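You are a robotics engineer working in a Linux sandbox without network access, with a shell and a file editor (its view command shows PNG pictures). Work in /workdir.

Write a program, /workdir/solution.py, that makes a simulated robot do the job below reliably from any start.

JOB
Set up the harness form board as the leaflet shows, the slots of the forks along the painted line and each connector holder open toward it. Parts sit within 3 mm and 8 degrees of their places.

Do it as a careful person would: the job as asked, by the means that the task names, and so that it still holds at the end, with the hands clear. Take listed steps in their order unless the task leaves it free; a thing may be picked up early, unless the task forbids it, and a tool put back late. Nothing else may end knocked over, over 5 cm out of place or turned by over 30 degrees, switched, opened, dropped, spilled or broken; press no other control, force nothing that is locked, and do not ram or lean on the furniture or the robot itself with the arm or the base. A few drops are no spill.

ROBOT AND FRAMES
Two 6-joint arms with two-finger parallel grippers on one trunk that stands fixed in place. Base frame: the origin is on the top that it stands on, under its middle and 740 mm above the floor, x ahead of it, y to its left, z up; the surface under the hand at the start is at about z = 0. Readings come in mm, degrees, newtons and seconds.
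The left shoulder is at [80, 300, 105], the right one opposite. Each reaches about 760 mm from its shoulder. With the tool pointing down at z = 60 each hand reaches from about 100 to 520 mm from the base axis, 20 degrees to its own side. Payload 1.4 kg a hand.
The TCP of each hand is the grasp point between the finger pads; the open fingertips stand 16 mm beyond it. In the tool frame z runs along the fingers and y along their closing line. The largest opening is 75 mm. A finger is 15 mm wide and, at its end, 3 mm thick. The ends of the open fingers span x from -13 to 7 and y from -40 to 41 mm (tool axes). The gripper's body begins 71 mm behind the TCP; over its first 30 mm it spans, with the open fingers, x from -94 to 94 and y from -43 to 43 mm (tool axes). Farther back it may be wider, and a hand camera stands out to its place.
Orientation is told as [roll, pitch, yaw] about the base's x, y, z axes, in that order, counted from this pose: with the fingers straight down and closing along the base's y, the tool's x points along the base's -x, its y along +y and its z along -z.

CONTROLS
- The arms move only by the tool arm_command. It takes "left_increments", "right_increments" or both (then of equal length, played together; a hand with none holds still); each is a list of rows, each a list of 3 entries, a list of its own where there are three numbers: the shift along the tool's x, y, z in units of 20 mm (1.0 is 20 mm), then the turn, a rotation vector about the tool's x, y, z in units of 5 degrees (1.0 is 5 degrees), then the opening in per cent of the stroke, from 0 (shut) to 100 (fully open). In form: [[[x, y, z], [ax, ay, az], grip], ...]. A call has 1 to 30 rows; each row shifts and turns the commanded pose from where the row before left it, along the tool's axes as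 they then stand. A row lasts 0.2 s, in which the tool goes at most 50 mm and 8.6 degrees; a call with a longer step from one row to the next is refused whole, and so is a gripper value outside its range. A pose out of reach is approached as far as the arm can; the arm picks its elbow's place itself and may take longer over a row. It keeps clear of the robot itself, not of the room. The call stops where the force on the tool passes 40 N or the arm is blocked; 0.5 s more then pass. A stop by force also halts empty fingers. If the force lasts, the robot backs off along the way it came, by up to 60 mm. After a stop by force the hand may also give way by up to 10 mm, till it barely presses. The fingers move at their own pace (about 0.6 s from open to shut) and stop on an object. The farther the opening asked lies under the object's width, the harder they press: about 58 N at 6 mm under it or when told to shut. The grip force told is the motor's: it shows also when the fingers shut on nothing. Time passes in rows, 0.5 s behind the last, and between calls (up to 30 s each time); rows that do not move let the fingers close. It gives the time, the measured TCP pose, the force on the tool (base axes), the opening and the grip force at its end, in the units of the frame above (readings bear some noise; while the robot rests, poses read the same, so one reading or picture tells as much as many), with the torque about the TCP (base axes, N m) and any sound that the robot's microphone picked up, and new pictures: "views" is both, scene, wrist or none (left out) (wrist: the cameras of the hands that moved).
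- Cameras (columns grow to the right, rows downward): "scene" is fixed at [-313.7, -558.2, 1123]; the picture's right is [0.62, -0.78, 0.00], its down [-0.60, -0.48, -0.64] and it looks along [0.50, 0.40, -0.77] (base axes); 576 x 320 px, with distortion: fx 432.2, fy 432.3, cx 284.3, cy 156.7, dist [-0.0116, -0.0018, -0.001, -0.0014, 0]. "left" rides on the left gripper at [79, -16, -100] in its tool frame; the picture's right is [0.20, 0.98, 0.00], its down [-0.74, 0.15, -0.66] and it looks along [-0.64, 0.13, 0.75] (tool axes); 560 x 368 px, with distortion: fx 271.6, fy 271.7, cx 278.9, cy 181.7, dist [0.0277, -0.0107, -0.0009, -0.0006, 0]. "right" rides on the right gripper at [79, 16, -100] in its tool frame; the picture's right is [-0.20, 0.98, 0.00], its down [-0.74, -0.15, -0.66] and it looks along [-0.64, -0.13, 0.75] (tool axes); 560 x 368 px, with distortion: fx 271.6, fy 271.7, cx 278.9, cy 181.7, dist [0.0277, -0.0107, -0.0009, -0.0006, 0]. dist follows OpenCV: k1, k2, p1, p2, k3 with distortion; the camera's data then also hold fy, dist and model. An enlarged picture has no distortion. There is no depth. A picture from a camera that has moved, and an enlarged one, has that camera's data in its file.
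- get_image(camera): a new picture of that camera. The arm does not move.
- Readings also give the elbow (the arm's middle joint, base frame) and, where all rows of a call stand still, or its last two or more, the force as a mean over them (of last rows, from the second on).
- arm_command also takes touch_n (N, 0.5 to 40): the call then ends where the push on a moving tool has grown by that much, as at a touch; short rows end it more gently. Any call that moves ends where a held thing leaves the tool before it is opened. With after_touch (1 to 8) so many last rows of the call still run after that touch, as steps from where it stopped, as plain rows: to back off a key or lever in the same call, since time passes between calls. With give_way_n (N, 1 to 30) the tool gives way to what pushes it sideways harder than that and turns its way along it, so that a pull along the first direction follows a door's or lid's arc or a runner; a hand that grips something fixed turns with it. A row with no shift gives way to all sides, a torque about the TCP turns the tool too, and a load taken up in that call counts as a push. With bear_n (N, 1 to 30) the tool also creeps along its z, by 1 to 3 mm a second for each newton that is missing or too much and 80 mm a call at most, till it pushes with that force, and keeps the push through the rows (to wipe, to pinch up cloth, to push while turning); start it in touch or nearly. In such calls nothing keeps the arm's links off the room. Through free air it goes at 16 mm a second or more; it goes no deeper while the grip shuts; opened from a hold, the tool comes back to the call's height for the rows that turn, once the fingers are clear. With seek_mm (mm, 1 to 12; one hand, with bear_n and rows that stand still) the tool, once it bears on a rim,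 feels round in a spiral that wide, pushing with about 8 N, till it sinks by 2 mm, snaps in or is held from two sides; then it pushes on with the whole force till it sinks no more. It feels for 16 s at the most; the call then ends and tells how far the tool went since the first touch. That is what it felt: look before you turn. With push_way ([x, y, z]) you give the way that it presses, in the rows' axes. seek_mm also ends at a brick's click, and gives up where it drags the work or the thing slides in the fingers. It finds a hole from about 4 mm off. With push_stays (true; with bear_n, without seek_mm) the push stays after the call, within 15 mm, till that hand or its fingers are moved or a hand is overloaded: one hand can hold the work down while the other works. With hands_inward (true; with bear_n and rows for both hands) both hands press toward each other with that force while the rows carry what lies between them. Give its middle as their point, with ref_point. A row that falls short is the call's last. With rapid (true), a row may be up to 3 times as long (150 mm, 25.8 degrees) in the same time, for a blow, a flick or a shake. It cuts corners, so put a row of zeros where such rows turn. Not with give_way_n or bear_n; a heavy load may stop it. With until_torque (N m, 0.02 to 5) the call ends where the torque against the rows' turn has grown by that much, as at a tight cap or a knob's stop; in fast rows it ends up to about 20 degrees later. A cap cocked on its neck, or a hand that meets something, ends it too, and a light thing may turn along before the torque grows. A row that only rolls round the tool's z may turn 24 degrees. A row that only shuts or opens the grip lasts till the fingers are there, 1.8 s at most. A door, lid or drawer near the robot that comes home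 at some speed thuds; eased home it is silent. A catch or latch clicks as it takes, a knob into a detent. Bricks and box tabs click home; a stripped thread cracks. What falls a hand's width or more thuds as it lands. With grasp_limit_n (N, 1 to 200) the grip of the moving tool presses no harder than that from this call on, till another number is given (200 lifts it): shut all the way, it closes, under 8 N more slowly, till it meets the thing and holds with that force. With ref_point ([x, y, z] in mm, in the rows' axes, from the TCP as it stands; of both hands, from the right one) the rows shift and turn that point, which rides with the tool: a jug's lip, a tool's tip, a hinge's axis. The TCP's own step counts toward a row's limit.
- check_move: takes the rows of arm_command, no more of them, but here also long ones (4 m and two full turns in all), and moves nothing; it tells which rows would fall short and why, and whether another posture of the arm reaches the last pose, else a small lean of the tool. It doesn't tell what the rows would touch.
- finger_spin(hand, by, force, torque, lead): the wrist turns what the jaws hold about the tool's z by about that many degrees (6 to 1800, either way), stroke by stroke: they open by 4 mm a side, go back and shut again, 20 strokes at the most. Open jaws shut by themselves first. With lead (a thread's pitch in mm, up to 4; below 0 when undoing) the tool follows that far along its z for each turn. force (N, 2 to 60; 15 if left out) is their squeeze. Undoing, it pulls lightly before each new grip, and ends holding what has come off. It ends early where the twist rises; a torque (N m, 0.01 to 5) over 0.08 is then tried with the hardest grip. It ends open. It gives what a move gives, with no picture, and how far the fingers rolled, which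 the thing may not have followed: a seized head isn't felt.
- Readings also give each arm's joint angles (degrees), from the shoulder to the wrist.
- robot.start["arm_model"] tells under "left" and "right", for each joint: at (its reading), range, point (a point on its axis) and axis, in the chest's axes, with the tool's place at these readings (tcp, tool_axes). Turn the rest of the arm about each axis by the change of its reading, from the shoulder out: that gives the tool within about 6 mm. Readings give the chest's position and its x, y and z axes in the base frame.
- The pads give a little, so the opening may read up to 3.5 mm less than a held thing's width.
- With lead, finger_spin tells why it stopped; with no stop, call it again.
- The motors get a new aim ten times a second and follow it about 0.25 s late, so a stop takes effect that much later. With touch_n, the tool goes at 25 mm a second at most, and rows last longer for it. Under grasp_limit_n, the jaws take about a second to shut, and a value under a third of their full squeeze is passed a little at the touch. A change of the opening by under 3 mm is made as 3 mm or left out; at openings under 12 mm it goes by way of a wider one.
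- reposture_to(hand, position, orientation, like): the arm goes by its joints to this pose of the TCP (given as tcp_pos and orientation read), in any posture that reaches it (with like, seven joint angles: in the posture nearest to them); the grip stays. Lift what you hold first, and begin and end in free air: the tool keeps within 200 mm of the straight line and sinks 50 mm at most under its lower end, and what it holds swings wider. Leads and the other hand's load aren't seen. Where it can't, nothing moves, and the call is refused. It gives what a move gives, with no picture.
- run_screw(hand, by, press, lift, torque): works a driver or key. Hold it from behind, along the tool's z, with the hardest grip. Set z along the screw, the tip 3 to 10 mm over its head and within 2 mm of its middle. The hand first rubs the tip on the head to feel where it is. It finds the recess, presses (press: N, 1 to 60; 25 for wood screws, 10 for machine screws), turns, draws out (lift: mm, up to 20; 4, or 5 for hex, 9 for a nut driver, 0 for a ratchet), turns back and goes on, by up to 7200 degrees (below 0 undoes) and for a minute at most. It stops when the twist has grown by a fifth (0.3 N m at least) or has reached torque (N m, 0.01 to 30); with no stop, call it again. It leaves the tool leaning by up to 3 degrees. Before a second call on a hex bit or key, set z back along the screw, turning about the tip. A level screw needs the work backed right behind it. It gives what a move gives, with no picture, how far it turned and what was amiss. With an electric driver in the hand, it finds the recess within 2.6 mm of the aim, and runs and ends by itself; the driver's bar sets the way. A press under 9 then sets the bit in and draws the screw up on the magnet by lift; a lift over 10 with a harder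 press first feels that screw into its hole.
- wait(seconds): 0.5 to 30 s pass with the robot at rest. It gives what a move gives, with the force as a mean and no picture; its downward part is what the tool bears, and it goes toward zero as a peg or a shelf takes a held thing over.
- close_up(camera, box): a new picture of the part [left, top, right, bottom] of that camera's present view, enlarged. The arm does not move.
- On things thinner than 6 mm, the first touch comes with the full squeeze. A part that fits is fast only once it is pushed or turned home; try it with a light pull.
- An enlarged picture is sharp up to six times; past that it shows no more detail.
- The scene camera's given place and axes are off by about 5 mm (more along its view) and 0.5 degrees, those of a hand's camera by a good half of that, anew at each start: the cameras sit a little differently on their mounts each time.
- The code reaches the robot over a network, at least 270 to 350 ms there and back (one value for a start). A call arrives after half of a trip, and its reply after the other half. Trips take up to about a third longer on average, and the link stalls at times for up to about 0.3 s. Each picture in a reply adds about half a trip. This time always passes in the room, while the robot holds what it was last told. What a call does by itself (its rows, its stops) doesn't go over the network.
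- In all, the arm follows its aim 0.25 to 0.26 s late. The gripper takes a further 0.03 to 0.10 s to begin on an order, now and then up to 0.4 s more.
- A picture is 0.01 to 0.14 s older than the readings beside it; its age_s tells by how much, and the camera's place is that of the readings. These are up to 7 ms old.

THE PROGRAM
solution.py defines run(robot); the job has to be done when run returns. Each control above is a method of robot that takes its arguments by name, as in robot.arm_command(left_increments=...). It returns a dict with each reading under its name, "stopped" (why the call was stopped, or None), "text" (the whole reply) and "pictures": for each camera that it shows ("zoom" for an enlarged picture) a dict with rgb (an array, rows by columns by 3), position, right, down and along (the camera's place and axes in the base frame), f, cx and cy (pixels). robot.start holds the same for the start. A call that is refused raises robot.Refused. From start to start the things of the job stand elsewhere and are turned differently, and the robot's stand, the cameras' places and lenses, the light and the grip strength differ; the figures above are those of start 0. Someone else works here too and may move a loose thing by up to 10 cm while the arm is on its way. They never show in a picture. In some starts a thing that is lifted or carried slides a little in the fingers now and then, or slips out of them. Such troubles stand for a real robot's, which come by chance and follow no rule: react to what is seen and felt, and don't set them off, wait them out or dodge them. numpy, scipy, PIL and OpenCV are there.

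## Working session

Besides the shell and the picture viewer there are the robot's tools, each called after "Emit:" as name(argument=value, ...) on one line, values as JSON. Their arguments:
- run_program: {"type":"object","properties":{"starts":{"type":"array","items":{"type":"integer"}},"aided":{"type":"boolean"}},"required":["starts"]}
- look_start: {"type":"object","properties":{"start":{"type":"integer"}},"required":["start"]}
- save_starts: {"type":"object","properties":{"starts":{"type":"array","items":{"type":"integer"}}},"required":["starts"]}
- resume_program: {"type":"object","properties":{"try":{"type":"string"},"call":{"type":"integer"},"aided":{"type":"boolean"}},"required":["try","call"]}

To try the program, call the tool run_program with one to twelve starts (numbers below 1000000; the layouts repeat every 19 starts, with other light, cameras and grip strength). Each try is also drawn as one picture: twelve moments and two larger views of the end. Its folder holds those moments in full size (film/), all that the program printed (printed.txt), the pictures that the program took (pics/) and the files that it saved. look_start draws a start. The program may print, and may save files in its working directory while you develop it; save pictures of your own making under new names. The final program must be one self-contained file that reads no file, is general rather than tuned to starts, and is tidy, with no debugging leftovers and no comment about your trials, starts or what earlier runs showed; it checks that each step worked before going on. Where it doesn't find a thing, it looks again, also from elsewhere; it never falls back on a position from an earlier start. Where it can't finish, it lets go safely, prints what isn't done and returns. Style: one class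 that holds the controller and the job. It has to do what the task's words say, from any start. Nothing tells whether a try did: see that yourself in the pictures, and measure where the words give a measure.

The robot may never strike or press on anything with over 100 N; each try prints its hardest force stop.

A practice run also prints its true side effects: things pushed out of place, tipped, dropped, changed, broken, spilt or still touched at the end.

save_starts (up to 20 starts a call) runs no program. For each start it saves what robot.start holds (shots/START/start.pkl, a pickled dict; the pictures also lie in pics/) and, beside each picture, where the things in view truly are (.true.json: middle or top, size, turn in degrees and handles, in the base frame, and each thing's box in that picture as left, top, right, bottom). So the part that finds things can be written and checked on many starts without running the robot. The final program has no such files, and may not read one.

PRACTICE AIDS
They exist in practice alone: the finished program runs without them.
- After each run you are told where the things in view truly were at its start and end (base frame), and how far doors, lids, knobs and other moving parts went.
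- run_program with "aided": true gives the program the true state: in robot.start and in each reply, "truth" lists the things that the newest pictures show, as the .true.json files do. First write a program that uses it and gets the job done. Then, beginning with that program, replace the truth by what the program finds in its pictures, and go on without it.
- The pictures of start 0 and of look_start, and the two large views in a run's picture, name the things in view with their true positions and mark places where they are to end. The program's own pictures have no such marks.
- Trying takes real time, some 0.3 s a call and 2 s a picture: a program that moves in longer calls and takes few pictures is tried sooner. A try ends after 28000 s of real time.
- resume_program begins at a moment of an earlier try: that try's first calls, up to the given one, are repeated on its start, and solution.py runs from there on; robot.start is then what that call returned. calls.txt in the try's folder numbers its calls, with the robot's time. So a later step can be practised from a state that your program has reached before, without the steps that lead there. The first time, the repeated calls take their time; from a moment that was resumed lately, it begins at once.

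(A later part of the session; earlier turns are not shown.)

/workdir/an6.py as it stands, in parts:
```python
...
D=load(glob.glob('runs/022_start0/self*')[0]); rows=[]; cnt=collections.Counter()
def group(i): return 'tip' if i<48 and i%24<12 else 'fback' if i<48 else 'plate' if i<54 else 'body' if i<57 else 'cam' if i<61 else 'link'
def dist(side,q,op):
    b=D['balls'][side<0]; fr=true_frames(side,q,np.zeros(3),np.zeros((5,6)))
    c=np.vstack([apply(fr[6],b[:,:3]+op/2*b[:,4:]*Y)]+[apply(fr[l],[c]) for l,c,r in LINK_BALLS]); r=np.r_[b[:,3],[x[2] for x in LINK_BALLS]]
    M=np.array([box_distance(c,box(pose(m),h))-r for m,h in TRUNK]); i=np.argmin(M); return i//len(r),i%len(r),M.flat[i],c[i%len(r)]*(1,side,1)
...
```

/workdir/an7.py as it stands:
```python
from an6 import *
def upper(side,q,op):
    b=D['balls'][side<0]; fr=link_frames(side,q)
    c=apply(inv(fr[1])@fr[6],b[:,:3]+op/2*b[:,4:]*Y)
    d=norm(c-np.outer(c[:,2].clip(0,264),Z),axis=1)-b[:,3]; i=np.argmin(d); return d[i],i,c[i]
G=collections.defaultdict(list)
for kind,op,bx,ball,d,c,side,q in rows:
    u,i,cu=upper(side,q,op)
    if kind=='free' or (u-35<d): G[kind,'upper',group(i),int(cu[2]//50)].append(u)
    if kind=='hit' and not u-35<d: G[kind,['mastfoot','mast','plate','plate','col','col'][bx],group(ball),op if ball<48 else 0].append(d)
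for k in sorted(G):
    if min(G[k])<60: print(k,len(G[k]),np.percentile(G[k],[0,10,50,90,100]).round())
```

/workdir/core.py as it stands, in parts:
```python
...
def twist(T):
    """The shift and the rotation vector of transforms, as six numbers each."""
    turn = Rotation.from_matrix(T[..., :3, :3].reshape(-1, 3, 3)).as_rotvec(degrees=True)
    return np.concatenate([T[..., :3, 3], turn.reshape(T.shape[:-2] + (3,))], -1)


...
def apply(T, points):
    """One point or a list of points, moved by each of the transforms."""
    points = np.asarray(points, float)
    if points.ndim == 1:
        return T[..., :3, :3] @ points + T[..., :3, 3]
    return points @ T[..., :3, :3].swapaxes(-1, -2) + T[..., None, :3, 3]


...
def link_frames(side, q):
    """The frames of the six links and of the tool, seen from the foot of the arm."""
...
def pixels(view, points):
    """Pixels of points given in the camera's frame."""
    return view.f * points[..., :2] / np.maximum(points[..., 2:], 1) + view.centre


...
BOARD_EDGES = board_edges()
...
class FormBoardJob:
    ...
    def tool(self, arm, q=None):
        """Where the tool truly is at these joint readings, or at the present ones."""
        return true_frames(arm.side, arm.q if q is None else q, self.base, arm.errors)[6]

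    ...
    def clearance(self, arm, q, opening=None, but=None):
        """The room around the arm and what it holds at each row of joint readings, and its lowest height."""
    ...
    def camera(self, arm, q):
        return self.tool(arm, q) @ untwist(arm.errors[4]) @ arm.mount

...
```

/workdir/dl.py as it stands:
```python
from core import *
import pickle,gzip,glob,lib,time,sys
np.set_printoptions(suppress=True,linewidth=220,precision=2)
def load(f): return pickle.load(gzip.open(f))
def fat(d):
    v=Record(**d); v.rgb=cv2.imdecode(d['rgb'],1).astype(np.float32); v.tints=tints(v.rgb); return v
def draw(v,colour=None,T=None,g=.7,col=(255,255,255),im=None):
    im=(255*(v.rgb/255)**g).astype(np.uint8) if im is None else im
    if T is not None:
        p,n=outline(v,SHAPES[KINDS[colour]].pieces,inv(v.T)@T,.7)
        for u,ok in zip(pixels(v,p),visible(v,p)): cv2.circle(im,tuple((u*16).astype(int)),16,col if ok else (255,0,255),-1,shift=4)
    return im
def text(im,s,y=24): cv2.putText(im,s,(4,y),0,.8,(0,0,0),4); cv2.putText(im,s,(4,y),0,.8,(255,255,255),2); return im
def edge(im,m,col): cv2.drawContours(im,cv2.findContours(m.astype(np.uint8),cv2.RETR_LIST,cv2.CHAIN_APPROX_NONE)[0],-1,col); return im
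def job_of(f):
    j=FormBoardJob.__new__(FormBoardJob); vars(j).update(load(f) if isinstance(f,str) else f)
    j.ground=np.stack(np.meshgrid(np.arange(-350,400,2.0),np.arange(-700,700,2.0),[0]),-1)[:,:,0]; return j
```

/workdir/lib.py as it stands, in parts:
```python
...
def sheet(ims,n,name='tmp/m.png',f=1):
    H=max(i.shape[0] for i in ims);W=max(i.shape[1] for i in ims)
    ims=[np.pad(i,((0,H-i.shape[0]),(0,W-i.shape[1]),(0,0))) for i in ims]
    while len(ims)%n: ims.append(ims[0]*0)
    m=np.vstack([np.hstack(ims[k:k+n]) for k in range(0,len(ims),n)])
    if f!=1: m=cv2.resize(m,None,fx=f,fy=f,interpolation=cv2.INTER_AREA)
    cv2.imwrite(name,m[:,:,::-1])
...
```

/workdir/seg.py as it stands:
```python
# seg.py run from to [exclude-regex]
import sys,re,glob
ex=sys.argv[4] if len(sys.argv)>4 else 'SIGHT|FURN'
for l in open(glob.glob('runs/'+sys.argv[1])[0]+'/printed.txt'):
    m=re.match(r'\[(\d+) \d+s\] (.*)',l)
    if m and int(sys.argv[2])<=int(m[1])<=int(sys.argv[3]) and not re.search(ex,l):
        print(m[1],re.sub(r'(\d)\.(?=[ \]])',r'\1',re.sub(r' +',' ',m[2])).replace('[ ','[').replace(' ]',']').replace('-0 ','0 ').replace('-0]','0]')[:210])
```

View /workdir/tmp/m.png

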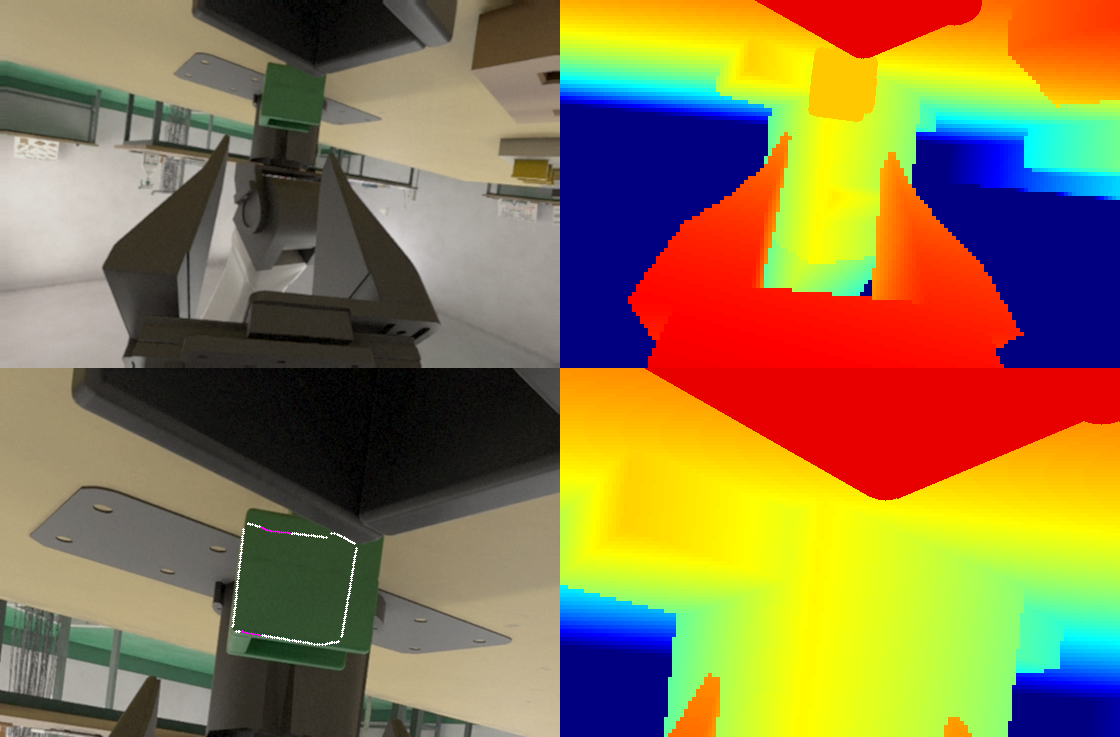

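```bash
cd /workdir && cat >> an7.py <<'E'
print()
for assume in ('rows',13,75):
  G=collections.defaultdict(list)
  for kind,op,bx,ball,d,c,side,q in rows:
    o=op if assume=='rows' else assume
    bx,ball,d,c=dist(side,q,o); u,i,cu=upper(side,q,o)
    if bx>1 and ball<48 and not(u<45 and group(i)=='cam'): G[kind,'plate' if bx<4 else 'col',op].append(d)
  for k in sorted(G): print(assume,k,len(G[k]),np.percentile(G[k],[0,10,50,90,100]).round())
E
python an7.py | sed -n '/^$/,$p'; python seg.py 021_start123 193 245 'SIGHT|FURN|BLOB' | cut -c1-200 | grep -v '^2[012]. \(ID\|INSP\)'
```

```text
rows ('free', 'col', 13) 8 [-12.  -9.  -6.  -4.  -4.]
rows ('free', 'col', 50) 73 [-15. -13.  -8.  -4.  -3.]
rows ('free', 'plate', 50) 1 [-4. -4. -4. -4. -4.]
rows ('hit', 'col', 13) 11 [-5. -4. -0.  8. 11.]
rows ('hit', 'col', 50) 39 [-11.  -9.  -1.  19.  40.]
rows ('hit', 'plate', 13) 12 [-6. -3.  9. 25. 28.]
rows ('hit', 'plate', 50) 14 [-3.  1.  4. 17. 41.]
13 ('free', 'col', 13) 8 [-12.  -9.  -6.  -4.  -4.]
13 ('free', 'col', 50) 38 [-9. -3.  4. 11. 13.]
13 ('free', 'plate', 50) 1 [5. 5. 5. 5. 5.]
13 ('hit', 'col', 13) 11 [-5. -4. -0.  8. 11.]
13 ('hit', 'col', 50) 13 [-3. -0.  5. 10. 34.]
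13 ('hit', 'plate', 13) 12 [-6. -3.  9. 25. 28.]
13 ('hit', 'plate', 50) 17 [ 1.  5. 18. 33. 39.]
75 ('free', 'col', 13) 11 [-28. -25. -17.  -4.   5.]
75 ('free', 'col', 50) 77 [-23. -20. -16. -10.  -5.]
75 ('free', 'plate', 50) 1 [-5. -5. -5. -5. -5.]
75 ('hit', 'col', 13) 47 [-25. -21. -12.   2.  28.]
75 ('hit', 'col', 50) 47 [-22. -18.  -8.  12.  37.]
75 ('hit', 'plate', 13) 11 [-11. -10.   0.  10.  25.]
75 ('hit', 'plate', 50) 13 [-7. -6.  0. 18. 26.]
193 ID green at [-156.5 -226.5 20.9] tilt 0.2 yaw -56.7 | err [0.9 -1.1 -1.1] dtilt 0.2 dyaw -0.2 doubt 0.30 lead 0.25 [0 0.85 0.36] dist 225 0.6s
193 NEXT green 0.2s ('green at [-156.7 -226.1 21.3] tilt 0.0 yaw -56.7 | err [0.7 -0.8 -0.7] dtilt 0.0 dyaw -0.2', array([70., -156]))
193 PLAN green 0.3s 60 ['right lean 20 close 180 tip [1 0 32] -> [70 -156 5] up']
197 ID green at [-157 -225.9 23.3] tilt 0.9 yaw -56.4 | err [0.4 -0.5 1.3] dtilt 0.9 dyaw 0.2 doubt 0.24 lead 0.25 [0 0.98 0.47] dist 203 0.7s
197 PLAN green 0.2s 57 ['right lean 20 close 180 tip [2 0 28] -> [70 -156 5] up']
199 glide True miss [-0.3 -0.2 -1.5] [0 0.3 -0.1] F [1.6 1 2.9] op 39.0 
200 REPLY ["right hand out of reach, approached as far as the arm can: row 2 (row 2: the arm would meet the robot's body; short by 5.0 mm and 0.0 degrees)"]
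200 glide False miss [-0.1 -0.5 3.7] [0 -0.2 0.3] F [-1.1 -1.2 0.9] op 39.0 
201 FINGERS 39.0 -> 39.0 0.0 F [-1.3 -1.2 -0.1]
202 glide True miss [0.4 1.6 -1.1] [0.3 -0.1 0.1] F [-0.8 0.1 -2] op 39.0 
203 TAKE None []
203 NEXT green 0.2s ('green at [-157 -225.6 21.3] tilt 0.0 yaw -56.4 | err [0.4 -0.2 -0.7] dtilt 0.0 dyaw 0.2', array([70., -156]))
203 PLAN green 0.2s 61 ['right lean 35 close 180 tip [6 0 24] -> [70 -156 5] up']
204 CHECK right hand would fall short: row 20 (row 20: the arm would meet the robot's body; short by 4.0 mm and 0.0 degrees; no clear posture reaches the last pose from here; it does with the tool tur
204 PLAN green 0.5s 66 ['right lean 30 close 0 tip [-6 0 23] -> [70 -156 5] up']
205 CHECK right hand would fall short: row 22, 23, 24, 25, 26, 27, 28, 29, 30 (row 22: the arm would meet the robot's body; short by 8.0 mm and 0.0 degrees; no clear posture reaches the last pose from
205 PLAN green 0.5s 97 ['right lean 10 close 90 tip [0 0 26] -> [-70 -78 5] up', 'right lean 0 close 0 tip [0 0 22] -> [70 -156 5] up']
206 CHECK right hand would fall short: row 23, 24, 25, 26, 27, 28 (row 23: the arm would meet the robot's body; short by 5.0 mm and 0.0 degrees; no clear posture reaches the last pose from here; it do
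206 PLAN green 0.3s 125 ['left lean -50 close -90 tip [0 -1 26] -> [-70 -78 5] up', 'right lean 0 close 0 tip [0 0 22] -> [70 -156 5] up']
214 LOSE green [-157 -226 21]
220 CHECK right hand would fall short: row 25, 26, 27, 28 (row 25: the arm would meet the robot's body; short by 6.0 mm and 8.0 degrees; another posture of the arm reaches the last pose)
231 ID green at [-156.5 -225.9 22.2] tilt 0.7 yaw -56.3 | err [0.9 -0.5 0.2] dtilt 0.7 dyaw 0.3 doubt 0.19 lead 0.25 [0 1 0.44] dist 251 0.3s
231 NEXT green 0.4s None
231 NUDGE ('green',) {'by_dragging': False}
231 INSPECT [-157 -225 21] 0
235 ID green at [-156 -225.6 21.8] tilt 0.5 yaw -56.3 | err [1.4 -0.3 -0.2] dtilt 0.5 dyaw 0.2 doubt 0.23 lead 0.25 [0.01 0.98 0.44] dist 252 0.3s
235 NEXT green 0.2s ('green at [-156.1 -225.3 21.3] tilt 0.0 yaw -56.3 | err [1.3 0.1 -0.7] dtilt 0.0 dyaw 0.2', array([70., -156]))
235 PLAN green 0.2s 57 ['right lean 20 close 180 tip [2 0 28] -> [70 -156 5] up']
239 ID green at [-156.7 -225.4 23.4] tilt 1.5 yaw -56.5 | err [0.7 0 1.4] dtilt 1.5 dyaw 0.1 doubt 0.25 lead 0.25 [0 0.98 0.49] dist 198 1.1s
239 PLAN green 0.1s 55 ['right lean 20 close 180 tip [2 0 28] -> [70 -156 5] up']
241 glide True miss [-0.8 0.2 1.9] [0.1 -0.1 0.2] F [1 0.6 2.6] op 39.0 
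242 REPLY ["right hand out of reach, approached as far as the arm can: row 2 (row 2: the arm would meet the robot's body; short by 4.0 mm and 0.0 degrees)"]
242 glide False miss [-0.1 -0.8 2.6] [0.1 -0.2 0] F [-0.6 -0.1 3.4] op 39.0 
243 FINGERS 39.0 -> 39.0 0.1 F [-1.8 2.9 1.5]
244 glide True miss [1 0.9 -1.1] [0 0.1 0.3] F [-1.2 -1.2 -2.7] op 39.0 
245 TAKE None []
245 NEXT green 0.8s ('green at [-156.7 -225.1 21.3] tilt 0.0 yaw -56.5 | err [0.7 0.3 -0.7] dtilt 0.0 dyaw 0.1', array([70., -156]))
245 PLAN green 0.8s 60 ['right lean 35 close 180 tip [6 0 24] -> [70 -156 5] up']
```

```bash
cd /workdir && cat > an8.py <<'E'
from an6 import *
S=[r for r in rows if r[2]>1]
hit=np.array([r[0]=='hit' for r in S]); C=[];U=[]
for kind,op,bx,ball,d,c,side,q in S:
    b=D['balls'][side<0]; fr=link_frames(side,q); c=apply(fr[6],b[:,:3]+6.5*b[:,4:]*Y); C.append(c); U.append(apply(inv(fr[1]),c))
C=np.array(C);U=np.array(U); rad=b[:,3]
def rb(p,m,h,r):
    x=abs(p-m)-(np.array(h)-r); return norm(np.maximum(x,0),axis=-1)+np.minimum(x.max(-1),0)-r
def ds(x):
    return np.array([(d-rad).min(1) for d in (rb(C,(0,0,0),x[0:3],x[3]),rb(C,(x[4],0,0),(x[5],x[5],x[6]),x[7]),rb(U,(0,0,130),x[8:11],x[11]))])
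def res(x):
    d=ds(x).min(0); return np.r_[np.where(hit,d,np.minimum(d,0)),.05*(x-x0)]
x0=np.array([43,106,35,20, 0,52,144,40, 38,40,170,30.])
x=least_squares(res,x0,loss='soft_l1',f_scale=3).x; print(x.round())
for y in (x,np.array([48,112,45,30, 0,54,144,45, 36,45,175,25.])):
  d=ds(y)
  for k in range(3):
    for h in(1,0):
        m=(d.argmin(0)==k)&(hit==h); print(k,h,m.sum(),m.any() and np.percentile(d[k][m],[0,10,50,90,100]).round())
E
python an8.py
```

```text
[ 38. 113.  68.  27.  -3.  58. 174.  62.  36.  12. 152. -18.]
0 1 80 [-10.  -6.   0.   4.  10.]
0 0 14 [-6. -5.  3. 14. 22.]
1 1 57 [-8. -4.  1.  7. 12.]
1 0 51 [-10.  -5.   6.  18.  25.]
2 1 147 [-11.  -7.   0.   7.  12.]
2 0 72 [ -5.  -1.   9.  18. 177.]
0 1 55 [-14.  -4.   5.  17.  22.]
0 0 6 [-6. -4.  5. 17. 19.]
1 1 3 [-9. -9. -9. -0.  2.]
1 0 4 [-4. -3.  1. 12. 15.]
2 1 226 [-20. -11.  -2.   9.  20.]
2 0 127 [-21.  -5.   7.  21. 181.]
```

```bash
cd /workdir && python seg.py 021_start123 581 630 'SIGHT|FURN|BLOB' | cut -c1-210; grep -a 'yellow' runs/021_start123/printed.txt | grep -a 'ID\|NEXT\|LOSE' | cut -c1-150 | head -16;  grep -a 'yellow' runs/021_start125/printed.txt | grep -a 'ID\|NEXT\|LOSE' | cut -c1-150 | head -8; python seg.py 021_start125 69 90 'SIGHT|FURN|glide' | cut -c1-210;python seg.py 021_start127 138 150 'SIGHT|FURN|glide' | cut -c1-210
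```

```text
581 ID blue at [-70.2 -78.3 35.5] tilt 0.2 yaw -90.7 | err [-1.9 -0.5 -0.5] dtilt 0.2 dyaw -0.7 doubt 0.33 lead 0.25 [0.01 1 0.74] dist 187 0.3s
581 NEXT blue 0.1s ('blue at [202.9 306 35] tilt 0.0 yaw 26.4 | err [1.5 0.9 4] dtilt 0.0 dyaw -0.6', array([0., 0]))
581 PLAN blue 0.1s 47 ['left lean -30 close 0 tip [6 0 32] -> [0 0 5] up']
587 ID blue at [195.6 306.8 30.5] tilt 0.1 yaw 29.3 | err [-5.8 1.7 -0.5] dtilt 0.1 dyaw 2.3 doubt 0.27 lead 0.25 [0 0.98 0.59] dist 185 0.3s
587 PLAN blue 0.1s 40 ['left lean -5 close 0 tip [1 0 31] -> [0 0 5] up']
591 ID blue at [210.8 328.4 35.1] tilt 0.7 yaw 30.9 | err [9.4 23.3 4.1] dtilt 0.7 dyaw 3.9 doubt 0.45 lead 0.25 [0 0.97 0.52] dist 186 1.4s
591 PLAN blue 0.1s 35 ['left lean -10 close 0 tip [2 0 31] -> [0 0 5] up']
595 ID blue at [212.6 331.6 34] tilt 0.6 yaw 32.5 | err [11.2 26.5 3] dtilt 0.6 dyaw 5.5 doubt 0.41 lead 0.25 [0 0.97 0.6] dist 188 0.3s
595 PLAN blue 0.1s 35 ['left lean -15 close 0 tip [3 0 31] -> [0 0 5] up']
597 glide True miss [0 0.7 -2.5] [0.4 -0.1 -0.2] F [8.8 -0.2 2.1] op 46.1 
598 glide True miss [-1.1 1.3 -1] [0.2 0 0] F [10.7 -1.2 2.1] op 46.1 
599 glide True miss [1.9 0.9 3.1] [0.2 -0.6 0.2] F [-11.2 1.2 -2.1] op 46.1 
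600 glide True miss [1.4 0.2 1.7] [0 0 0.1] F [-3.9 -1.3 -1.8] op 46.1 
601 glide True miss [-2.2 -0.4 -2.9] [-0.1 0.9 0] F [9.1 -0.4 1.2] op 46.1 
602 glide True miss [-0.3 -0.2 0.9] [-0.1 -0.3 0] F [11.5 -0.5 1.7] op 46.1 
603 glide True miss [0.5 -1.3 2] [-0.1 -0.3 0.2] F [-7.3 1.2 -0.8] op 46.1 
604 glide True miss [-1.2 0.7 -3.7] [-0.1 0.2 0.4] F [11 -0.1 0.9] op 46.1 
605 FINGERS 0 -> 0.0 43.7 F [-8.5 0.1 -1.4]
606 FINGERS 46.0 -> 46.1 0.1 F [-1.8 -0.9 -1.2]
607 glide True miss [0.7 1.1 2.6] [-0.1 -0.6 0] F [-9.5 1.1 -2.8] op 46.1 
608 TAKE None []
608 NEXT blue 0.2s ('blue at [214.4 333.1 30.8] tilt 0.0 yaw 32.5 | err [7.7 31.5 -0.2] dtilt 0.0 dyaw -56.5', array([0., 0]))
608 PLAN blue 0.1s 41 ['left lean -30 close 0 tip [6 0 32] -> [0 0 5] up']
612 ID blue at [221.6 302.8 13.3] tilt 63.7 yaw 51.4 up [0.89 0.11 0.44] | err [-1.7 18.8 -0.7] dtilt -21.3 doubt 1.71 lead -0.91 [0.13 0.32 0.66] dist 181 1.5s
612 LOSE blue [214 333 31]
612 INSPECT [214 333 31] 0
615 INSPECT [213 294 22] 1
619 ID blue at [219.7 285.7 11.8] tilt 89.1 yaw 14.4 up [-0.03 1 0.02] | err [-3.6 1.8 -2.2] dtilt 4.1 doubt 0.27 lead 0.24 [0 0.92 0.41] dist 228 0.3s
619 NEXT blue 0.5s ('blue at [218.8 285.7 12.9] tilt 90.0 yaw 14.4 up [0 1 0] | err [-4.5 1.8 -1.1] dtilt 5.0', array([0., 0]))
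619 PLAN blue 0.5s 125 ['left lean 115 close 90 tip [0 -5 28] -> [-89 448 13] bed', 'left lean -55 close -90 tip [0 -1 25] -> [0 0 5] up']
623 ID blue at [225.6 299.6 14.9] tilt 87.0 yaw 12.1 up [-0.01 1 0.05] | err [2.3 15.7 0.9] dtilt 2.0 doubt 0.53 lead 0.25 [0.01 0.93 0.97] dist 190 1.6s
623 PLAN blue 0.7s 132 ['left lean -130 close -90 tip [0 -4 29] -> [-89 449 13] bed', 'left lean -55 close -90 tip [0 -1 25] -> [0 0 5] up']
628 ID blue at [-8.9 13 29] tilt 2.2 yaw -68.6 | err [-10.6 52.6 1] dtilt -87.8 doubt 1.30 lead -0.50 [0.09 0.53 0.88] dist 471 1.5s
629 ID blue at [235.7 300.1 12.7] tilt 88.1 yaw 15.6 up [0.02 1 0.03] | err [12.4 16.2 -1.3] dtilt 3.1 doubt 0.50 lead 0.25 [0.02 0.67 0.24] dist 181 1.4s
629 PLAN blue 0.0s None None
629 NEXT blue 0.6s ('blue at [235.5 300.5 12.9] tilt 90.0 yaw 15.6 up [0 1 0] | err [12.2 16.6 -1.1] dtilt 5.0', array([-70., 156]))
629 PLAN blue 0.6s 135 ['left lean 120 close 90 tip [0 -4 28] -> [-90 448 13] bed', 'left lean -55 close -90 tip [0 -1 25] -> [-70 156 5] up']
[39 70s] ID yellow at [119.7  32.9  31.5] tilt 1.9 yaw -60.9 | err [-1.5 -1.3  0.5] dtilt 1.9 dyaw -1.4 doubt 0.20 lead 0.06 [0.   0.96 0.34] dist 404
[40 70s] ID yellow at [-213.7  154.    31.8] tilt 2.1 yaw 17.8 | err [ 1.2 -1.9  0.8] dtilt 2.1 dyaw -0.6 doubt 0.16 lead 0.05 [0.   0.94 0.24] dist 4
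[59 104s] ID yellow at [123.7 390.   35. ] tilt 2.5 yaw -129.4 | err [ 3.4 -1.8  4. ] dtilt 2.5 dyaw -1.9 doubt 0.40 lead 0.09 [0.   0.96 0.46] dist 2
[387 656s] NEXT yellow 2.6s ('yellow at [125.6 392.6  32.6] tilt 0.0 yaw -129.4 | err [5.3 0.8 1.6] dtilt 0.0 dyaw -1.9', array([-70.,  78.]))
[391 666s] ID yellow at [123.  394.   31.9] tilt 1.6 yaw -129.3 | err [2.7 2.2 0.9] dtilt 1.6 dyaw -1.7 doubt 0.39 lead 0.13 [0.   0.95 0.79] dist 202
[412 695s] ID yellow at [-69.8  77.6  35.3] tilt 1.2 yaw -179.1 | err [-0.   0.3 -0.7] dtilt 1.2 dyaw 0.4 doubt 0.25 lead 0.25 [0.   0.94 0.42] dist 1
[412 695s] NEXT yellow 1.1s ('yellow at [120.9  33.9  30.2] tilt 0.0 yaw -60.9 | err [-0.3 -0.4 -0.8] dtilt 0.0 dyaw -1.4', array([ 70., -78.]))
[418 707s] ID yellow at [120.3  33.2  29.8] tilt 1.3 yaw 28.0 | err [-0.9 -1.1 -1.2] dtilt 1.3 dyaw -2.4 doubt 0.27 lead 0.10 [0.   0.94 0.53] dist 19
[441 737s] ID yellow at [ 69.5 -77.8  35.2] tilt 1.2 yaw -180.0 | err [-0.1  0.4 -0.8] dtilt 1.2 dyaw 1.6 doubt 0.25 lead 0.25 [0.01 0.96 0.46] dist 1
[441 737s] NEXT yellow 0.5s ('blue at [  0.2 -39.4  27.9] tilt 90.0 yaw -55.5 up [ 1. -0.  0.] | err [ 0.5  0.2 -0.1] dtilt -0.0', array([ 70., 156.])
[472 782s] NEXT yellow 0.4s ('yellow at [-214.3  155.9   30.2] tilt 0.0 yaw 17.8 | err [ 0.6 -0.  -0.8] dtilt 0.0 dyaw -0.6', array([  0., -78.]))
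[476 788s] ID yellow at [-213.7  155.1   29.7] tilt 1.0 yaw 18.2 | err [ 1.2 -0.8 -1.3] dtilt 1.0 dyaw -0.3 doubt 0.21 lead 0.14 [0.   0.99 0.5 ] dist
[497 816s] ID yellow at [ -0.8 -77.8  35.7] tilt 1.5 yaw -0.1 | err [-0.1  0.  -0.3] dtilt 1.5 dyaw 0.5 doubt 0.33 lead 0.22 [0.01 0.89 0.44] dist 198
[681 1101s] ID yellow at [  2.5 -76.7  34.4] tilt 1.1 yaw -0.8 | err [ 1.5  1.1 -1.6] dtilt 1.1 dyaw 0.2 doubt 0.42 lead 0.23 [0.01 0.86 0.56] dist 41
[690 1111s] ID yellow at [ -0.3 -77.   35.2] tilt 2.8 yaw -0.3 | err [-1.3  0.9 -0.8] dtilt 2.8 dyaw 0.7 doubt 0.17 lead 0.22 [0.   0.97 0.32] dist 40
[691 1111s] ID yellow at [-69.3  78.6  35.7] tilt 2.1 yaw 90.0 | err [-2.5  0.8 -0.3] dtilt 2.1 dyaw -0.0 doubt 0.14 lead 0.23 [0.   0.98 0.27] dist 2
[50 84s] ID yellow at [ 201.9 -275.3   30.2] tilt 37.2 yaw 153.8 up [0.34 0.5  0.8 ] | err [ 1.5  1.3 -0.8] dtilt 37.2 dyaw -28.6 doubt 0.55 lead 0.01
[61 102s] ID yellow at [-232.9  197.6   29.6] tilt 1.9 yaw 94.9 | err [ 0.1  0.1 -1.4] dtilt 1.9 dyaw 0.4 doubt 0.39 lead 0.02 [0.05 0.89 0.22] dist 2
[69 114s] ID yellow at [154.8 177.4  30.4] tilt 1.4 yaw -50.9 | err [-0.3 -0.5 -0.6] dtilt 1.4 dyaw -1.3 doubt 0.24 lead 0.01 [0.   0.93 0.43] dist 22
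[85 140s] ID yellow at [ 218.5 -287.2   22.5] tilt 43.4 yaw 150.3 up [ 0.68 -0.07  0.73] | err [ 18.1 -10.6  -8.5] dtilt 43.4 dyaw -32.1 doubt 0.60 le
[85 140s] LOSE yellow [ 205. -273.   29.]
[151 234s] NEXT yellow 4.9s ('yellow at [154.7 177.6  30.2] tilt 0.0 yaw -50.9 | err [-0.4 -0.3 -0.8] dtilt 0.0 dyaw -1.3', array([-70.,  78.]))
[155 242s] ID yellow at [154.8 178.8  32.3] tilt 1.5 yaw 38.5 | err [-0.3  1.   1.3] dtilt 1.5 dyaw -1.9 doubt 0.27 lead 0.01 [0.   0.93 0.43] dist 19
[177 270s] ID yellow at [-69.4  78.2  34.4] tilt 1.1 yaw 1.0 | err [ 0.5 -0.  -1.6] dtilt 1.1 dyaw 1.5 doubt 0.27 lead 0.24 [0.   0.99 0.63] dist 194 
69 ID yellow at [154.8 177.4 30.4] tilt 1.4 yaw -50.9 | err [-0.3 -0.5 -0.6] dtilt 1.4 dyaw -1.3 doubt 0.24 lead 0.01 [0 0.93 0.43] dist 220 0.4s
69 NEXT black 0.5s ('black at [-125.5 -7.5 21.3] tilt 0.0 yaw -67.3 | err [0.8 0.7 -0.7] dtilt 0.0 dyaw 0.3', array([-70., -156]))
69 PLAN black 0.2s 42 ['left lean 5 close 180 tip [0 0 28] -> [-70 -156 5] up']
73 ID black at [-126.4 -8 21.4] tilt 1.6 yaw -67.1 | err [-0.1 0.2 -0.6] dtilt 1.6 dyaw 0.5 doubt 0.29 lead 0.25 [0 0.93 0.54] dist 195 0.3s
73 PLAN black 0.5s 40 ['left lean 5 close 180 tip [0 0 28] -> [-70 -156 5] up']
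79 FINGERS 0 -> 29.0 55.2 F [-2 0.7 -0.4]
80 TAKE None ['left']
84 BLOB left yellow [272 -327 21] True
85 ID yellow at [218.5 -287.2 22.5] tilt 43.4 yaw 150.3 up [0.68 -0.07 0.73] | err [18.1 -10.6 -8.5] dtilt 43.4 dyaw -32.1 doubt 0.60 lead 0.06 [0.01 0.65 0.2] dist 464 2.8s
85 LOSE yellow [205 -273 29]
86 HELD black change [-1.2 0 1.1 0 0.3 0] doubt 0.42 lead 0.25 [0.03 0.85 0.33] 0.2s black at [-70.7 -158.9 59.2] tilt 0.3 yaw 90.4 | err [0.2 0.1 0.2] dtilt 0.3 dyaw -0.0
89 PRESS (7,) {'rows': 10} -> 5.0 moved [0.27 0.96 -17.9] [0.2 0 0] F [1 -1.5 6.2]
138 ID green at [69.7 -156.4 26.9] tilt 1.1 yaw 90.1 | err [0.3 0 -0.1] dtilt 1.1 dyaw -0.4 doubt 0.06 lead 0.25 [0 1 0.15] dist 188 0.4s
138 NEXT red 0.1s ('red at [0.9 454.3 21.3] tilt 0.0 yaw -114.9 | err [-0.2 -1.6 -0.7] dtilt 0.0 dyaw -0.5', array([0., 156]))
138 PLAN red 0.1s 52 ['left lean 0 close 90 tip [0 0 22] -> [0 156 5] up']
143 BLOB left red [10 387 22] False
144 ID red at [8.7 420.1 14.9] tilt 87.2 yaw -120.2 up [-1 -0.03 0.05] | err [-3.7 -6.5 -14.1] dtilt 4.2 doubt 3.24 lead -2.44 [0.48 0.11 0.98] dist 190 2.0s
144 LOSE red [1 454 21]
144 INSPECT [10 387 22] 0
147 BLOB left red [6 398 22] True
148 ID red at [14.1 392.1 15.1] tilt 91.6 yaw -164.1 up [0.02 1 -0.03] | err [1.6 -3.4 0.1] dtilt 1.6 doubt 0.24 lead 0.07 [0 0.83 0.17] dist 227 0.4s
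148 NEXT red 0.7s ('red at [14.3 392 14.8] tilt 90.0 yaw -164.1 up [0 1 0] | err [1.8 -3.5 -0.2] dtilt -0.0', array([0., 156]))
148 PLAN red 1.6s 128 ['left lean 45 close 90 tip [0 -1 26] -> [-70 0 5] up', 'left lean 5 close 180 tip [1 0 22] -> [0 156 5] up']
```

```bash
cd /workdir && python seg.py 021_start123 380 700 '^(?!.*SIGHT left)' | cut -c1-210; python - <<'E'
from dl import *
ims=[]
for n in (586,590,594,611,622,627):
    f=glob.glob(f'runs/021_start123/raw_{n:04d}.pkz')+glob.glob(f'runs/021_start123/raw_{n+1:04d}.pkz')
    v=fat(load(f[0])); im=draw(v)
    p=apply(inv(v.T),BOARD_EDGES[0]); 
    for u in pixels(v,p[p[:,2]>20]): cv2.circle(im,tuple(u.clip(-999,999).astype(int)),1,(255,0,0),-1)
    ims.append(text(im,str(n)))
lib.sheet(ims,3,f=.8)
E
```

```text
386 SIGHT left 8 q [45 22 87 73 97 -49] before [-1.1 -2.3 -0.8 -0.3 0 -0.2] after [-0.8 -1.9 -0.4 -0.3 0 -0.2]
401 SIGHT left 9 q [55 -1 110 47 96 19] before [0.1 -1.1 -0.2 0 -0.4 -0.1] after [0.2 -0.6 0 0 -0.2 0]
411 SIGHT left 10 q [55 -3 108 51 95 18] before [0.5 -1 0.5 0 0 0.1] after [0.5 -0.8 0.4 0 0 0.1]
446 SIGHT left 11 q [36 25 94 50 55 100] before [-1.4 0.1 0.8 0.2 -0.3 0.1] after [-0.4 0 0.1 0.2 0 0.1]
475 SIGHT left 12 q [81 -31 127 69 108 63] before [-1.1 1 -1.7 -0.3 0.1 -0.3] after [-0.8 0.7 -1.5 -0.2 0.1 -0.2]
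486 SIGHT left 13 q [61 39 56 61 98 25] before [1.4 -2.6 -1.6 0.4 -0.4 0] after [0.8 -1.3 -0.3 0.3 -0.2 0.2]
496 SIGHT left 14 q [62 39 52 67 98 26] before [0.4 -1 -1.1 0.3 -0.3 0.1] after [0.3 -0.7 -0.6 0.3 -0.2 0.1]
511 SIGHT left 15 q [66 31 74 71 89 -29] before [-0.3 0.5 0.3 -0.1 -0.4 -0.3] after [-0.1 0.1 0.3 0 -0.3 -0.3]
525 SIGHT left 16 q [66 31 68 76 90 -30] before [-0.3 -0.9 0.4 0.1 -0.2 -0.1] after [-0.3 -0.7 0.4 0.1 -0.2 -0.1]
529 SIGHT left 17 q [18 29 73 74 90 -102] before [1.3 -0.2 -0.5 -0.2 0.1 -0.2] after [1.1 -0.5 -0.4 -0.2 0 -0.1]
540 SIGHT left 18 q [50 26 81 69 90 -45] before [-0.1 0.3 0.1 -0.2 -0.1 -0.3] after [0 0.2 0.1 -0.1 -0.1 -0.2]
551 SIGHT left 19 q [50 25 77 72 89 -44] before [0.6 -0.2 0.2 0 -0.2 -0.2] after [0.6 -0.2 0.1 0 -0.2 -0.2]
689 SIGHT left 20 q [27 -8 108 76 64 -112] before [0 -0.2 0.1 -0.1 0.1 0.2] after [0 -0.2 0.1 0 0.1 0.2]
695 SIGHT left 21 q [39 0 107 64 93 34] before [1 0.3 0.1 0.1 0.2 0] after [0.8 0.2 0.1 0.1 0.1 -0.1]
```

View /workdir/tmp/m.png

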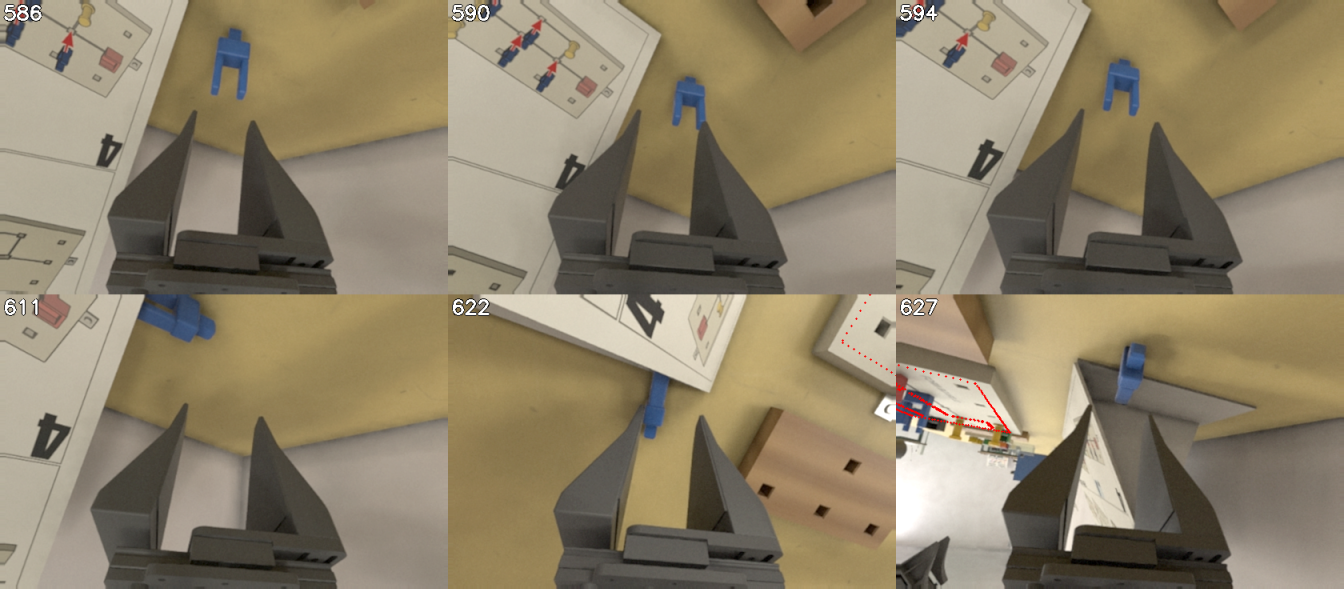

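```bash
cd /workdir && python - <<'E'
from dl import *
j=job_of(sorted(glob.glob('runs/021_start123/state*'))[-1]); print(j.base, j.arms[0].errors, twist(j.leaflet.T))
for f in sorted(glob.glob('runs/021_start123/raw_0[56]*')):
    d=load(f); n=int(f[-8:-4])
    if 575<n<700:
        a=min(j.arms,key=lambda a:norm(j.camera(a,d['q'])[:3,3]-d['T'][:3,3]))
        print(n,a.name,d['q'].round(),twist(inv(j.camera(a,d['q']))@d['T']).round(1),j.tool(a,d['q'])[:3,3].round(), j.clearance(a,d['q'][None],46)[0])
E
grep -a FURN runs/021_start123/printed.txt | tail -12 | cut -c1-220 | sed 's/FURN.*leaflet/leaflet/'; python seg.py 021_start123 629 655 'SIGHT|FURN|BLOB' | cut -c1-210
```

```text
[-311.27    4.37    3.37] [[-2.31  1.08 -0.4   5.25 -0.44 -0.87]
 [ 0.14  0.15 -0.29 -0.26 -1.08 -0.07]
 [ 0.   -0.09  0.46  0.41  0.51 -0.  ]
 [ 0.09  1.06 -5.92 -0.17 -1.31  0.  ]
 [-0.21  0.16 -0.15 -0.09  0.06 -0.11]] [299.58  66.59 113.66  -0.98  27.99   3.92]
580 right [ 48.  -1. 109.  65.  85. -34.] [ 0.  -0.1  0.   0.   0.1 -0.1] [-70. -86. 105.] [25.41]
586 left [ 10.  25.  80.  44. 105.  28.] [ 0.4  0.2  0.1  0.   0.1 -0. ] [182. 297. 102.] [17.02]
590 left [ 5. 53. 31. 81. 93. 29.] [ 0.4  0.3  0.1  0.   0.1 -0.1] [200. 304. 101.] [2.47]
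594 left [ 3. 54. 29. 81. 95. 29.] [ 0.4  0.3  0.1  0.   0.1 -0.1] [205. 325. 100.] [13.54]
611 left [  7.  30.  73.  46. 107.  31.] [ 0.4  0.2  0.1  0.   0.1 -0. ] [199. 323.  95.] [16.88]
615 left [  8.  25.  72.  62. 113.  53.] [ 0.3  0.2  0.2  0.   0.1 -0. ] [149. 321. 129.] [60.]
619 left [ 17.  26.  74.  51. 109. -20.] [ 0.2 -0.1 -0.1  0.   0.1 -0. ] [173. 285. 133.] [43.99]
622 left [-7. 49. 53. 72. 65. 92.] [-0.   0.8  0.1  0.1  0.  -0.1] [215. 304.  74.] [13.33]
628 left [ -5.  55.  38.  81.  50. -87.] [-0.1  0.  -0.6 -0.   0.1  0. ] [220. 330.  70.] [12.15]
633 left [-10.  55.  45.  75.  60.  90.] [-0.   0.8  0.   0.1  0.  -0.1] [228. 322.  76.] [21.14]
644 left [-50. -16. 138.  46.  73. 109.] [-0.1  0.7  0.3  0.1  0.1 -0.1] [-70. 442.  57.] [9.7]
652 left [-52. -18. 134.  52.  73. 107.] [-0.1  0.7  0.3  0.1  0.1 -0.1] [-79. 447.  78.] [5.37]
657 left [ -7.  34.  85.  83. 109. -23.] [ 0.2 -0.5 -0.1  0.   0.  -0.1] [-23. 434.  67.] [37.21]
670 left [ 18. -17. 136.  42.  42. -71.] [-0.3 -0.1 -0.  -0.   0.1  0. ] [-72. 168.  73.] [32.72]
675 left [ 17. -13. 142.  32.  40. -72.] [-0.4 -0.1 -0.  -0.   0.1  0. ] [-69. 167.  39.] [5.25]
681 left [ 11. -15. 133.  51.  39. -81.] [-0.3 -0.1 -0.  -0.   0.1  0. ] [-69. 190.  82.] [36.08]
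685 left [ 16. -16. 116.  79.  53. -96.] [-0.3 -0.   0.1 -0.   0.1  0. ] [-101.  213.  136.] [60.]
691 left [  27.   -8.  108.   76.   64. -112.] [-0.2  0.   0.1 -0.1  0.1 -0.1] [-51. 186. 137.] [60.]
695 left [ 39.  -0. 107.  64.  93.  34.] [-0.4  0.3  0.4 -0.1  0.1  0.1] [-72. 154. 108.] [47.39]
[608 976s] leaflet [292.  54.   4.] [291.  54.   3.]
[619 989s] leaflet [292.  54.   4.] [291.  54.   3.]
[623 998s] leaflet [292.  54.   4.] [291.  54.   3.]
[629 1010s] leaflet [296.  56.   2.] [291.  54.   3.]
[629 1010s] leaflet [296.  56.   2.] [291.  54.   3.]
[634 1025s] leaflet [296.  60.   2.] [291.  54.   3.]
[653 1055s] leaflet [296.  60.   2.] [291.  54.   3.]
[658 1068s] leaflet [296.  60.   2.] [291.  54.   3.]
[682 1101s] leaflet [294.  64.   2.] [285.  53.   5.]
[686 1106s] leaflet [294.  64.   2.] [285.  53.   5.]
[692 1111s] leaflet [294.  64.   2.] [285.  53.   5.]
[696 1120s] leaflet [290.  66.   4.] [285.  53.   5.]
629 ID blue at [235.7 300.1 12.7] tilt 88.1 yaw 15.6 up [0.02 1 0.03] | err [12.4 16.2 -1.3] dtilt 3.1 doubt 0.50 lead 0.25 [0.02 0.67 0.24] dist 181 1.4s
629 PLAN blue 0.0s None None
629 NEXT blue 0.6s ('blue at [235.5 300.5 12.9] tilt 90.0 yaw 15.6 up [0 1 0] | err [12.2 16.6 -1.1] dtilt 5.0', array([-70., 156]))
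629 PLAN blue 0.6s 135 ['left lean 120 close 90 tip [0 -4 28] -> [-90 448 13] bed', 'left lean -55 close -90 tip [0 -1 25] -> [-70 156 5] up']
634 ID blue at [228.7 304.3 14.3] tilt 87.4 yaw 12.7 up [0.01 1 0.04] | err [5.4 20.3 0.3] dtilt 2.4 doubt 0.59 lead 0.21 [0.01 0.77 0.79] dist 193 1.5s
634 PLAN blue 0.9s 146 ['left lean 110 close 90 tip [0 -1 27] -> [-89 449 13] bed', 'left lean -50 close -90 tip [0 -1 25] -> [-70 156 5] up']
636 glide True miss [-2 -0.5 -0.8] [0.1 0.5 0.1] F [12.1 2.6 0.5] op 36.2 
637 glide True miss [0.8 0.6 2.7] [0.1 0.1 0.1] F [-0.1 0.3 1.6] op 36.2 
638 glide True miss [0.4 -1.1 -0.4] [-0.4 0.1 -0.2] F [5.9 0.6 3.4] op 36.2 
639 glide True miss [-0.6 -0.8 0.1] [-0.3 -0.2 -0.4] F [8.8 1.8 1.9] op 36.2 
640 FINGERS 0 -> 15.0 57.0 F [-7.9 -1.7 -0.3]
641 glide True miss [0.3 -0.5 -3.9] [0.3 0.1 0.4] F [-1.8 -0.1 -2] op 15.0 
641 TAKE None ['left']
645 HELD blue change [-0.5 0.9 2.1 -1.2 -0.4 0.1] doubt 0.48 lead 0.25 [0.01 0.76 0.42] 0.3s blue at [-59.7 437.9 45.2] tilt 89.2 yaw 72.3 up [0 1 0.01] | err [-7.8 2.3 -0.8] dtilt 2.2
646 glide True miss [0.7 0 1.9] [0 -0.4 -0.2] F [-0.4 -0.5 2.4] op 15.0 
647 glide True miss [0.2 -0.3 0.6] [0.2 -0.1 0] F [-0.7 0.9 1.9] op 15.0 
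648 PRESS (3,) {'rows': 6} -> 12.2 moved [1.41 0.23 -6.2] [-0.2 -0.3 0.1] F [-3.1 -1.7 5.6]
648 LOWER True ['left']
649 FINGERS 36.0 -> 36.2 0.0 F [-0.7 -0.5 2.4]
650 glide True miss [0.3 1.4 -1.8] [0.2 0.1 -0.1] F [0.5 1 -2.7] op 36.2 
651 RELEASE None []
653 ID blue at [-57.1 440.8 15.5] tilt 90.1 yaw 73.1 up [-0.01 1 0] | err [-6.9 3.2 2.5] dtilt 0.1 doubt 0.55 lead 0.25 [0 0.85 0.85] dist 190 1.4s
653 NEXT blue 0.2s ('blue at [-57.4 440.7 12.9] tilt 90.0 yaw 73.1 up [0 1 0] | err [-7.3 3 -0.1] dtilt 0.0', array([-70., 156]))
653 PLAN blue 0.2s 82 ['left lean -50 close -90 tip [0 -1 25] -> [-70 156 5] up']
```

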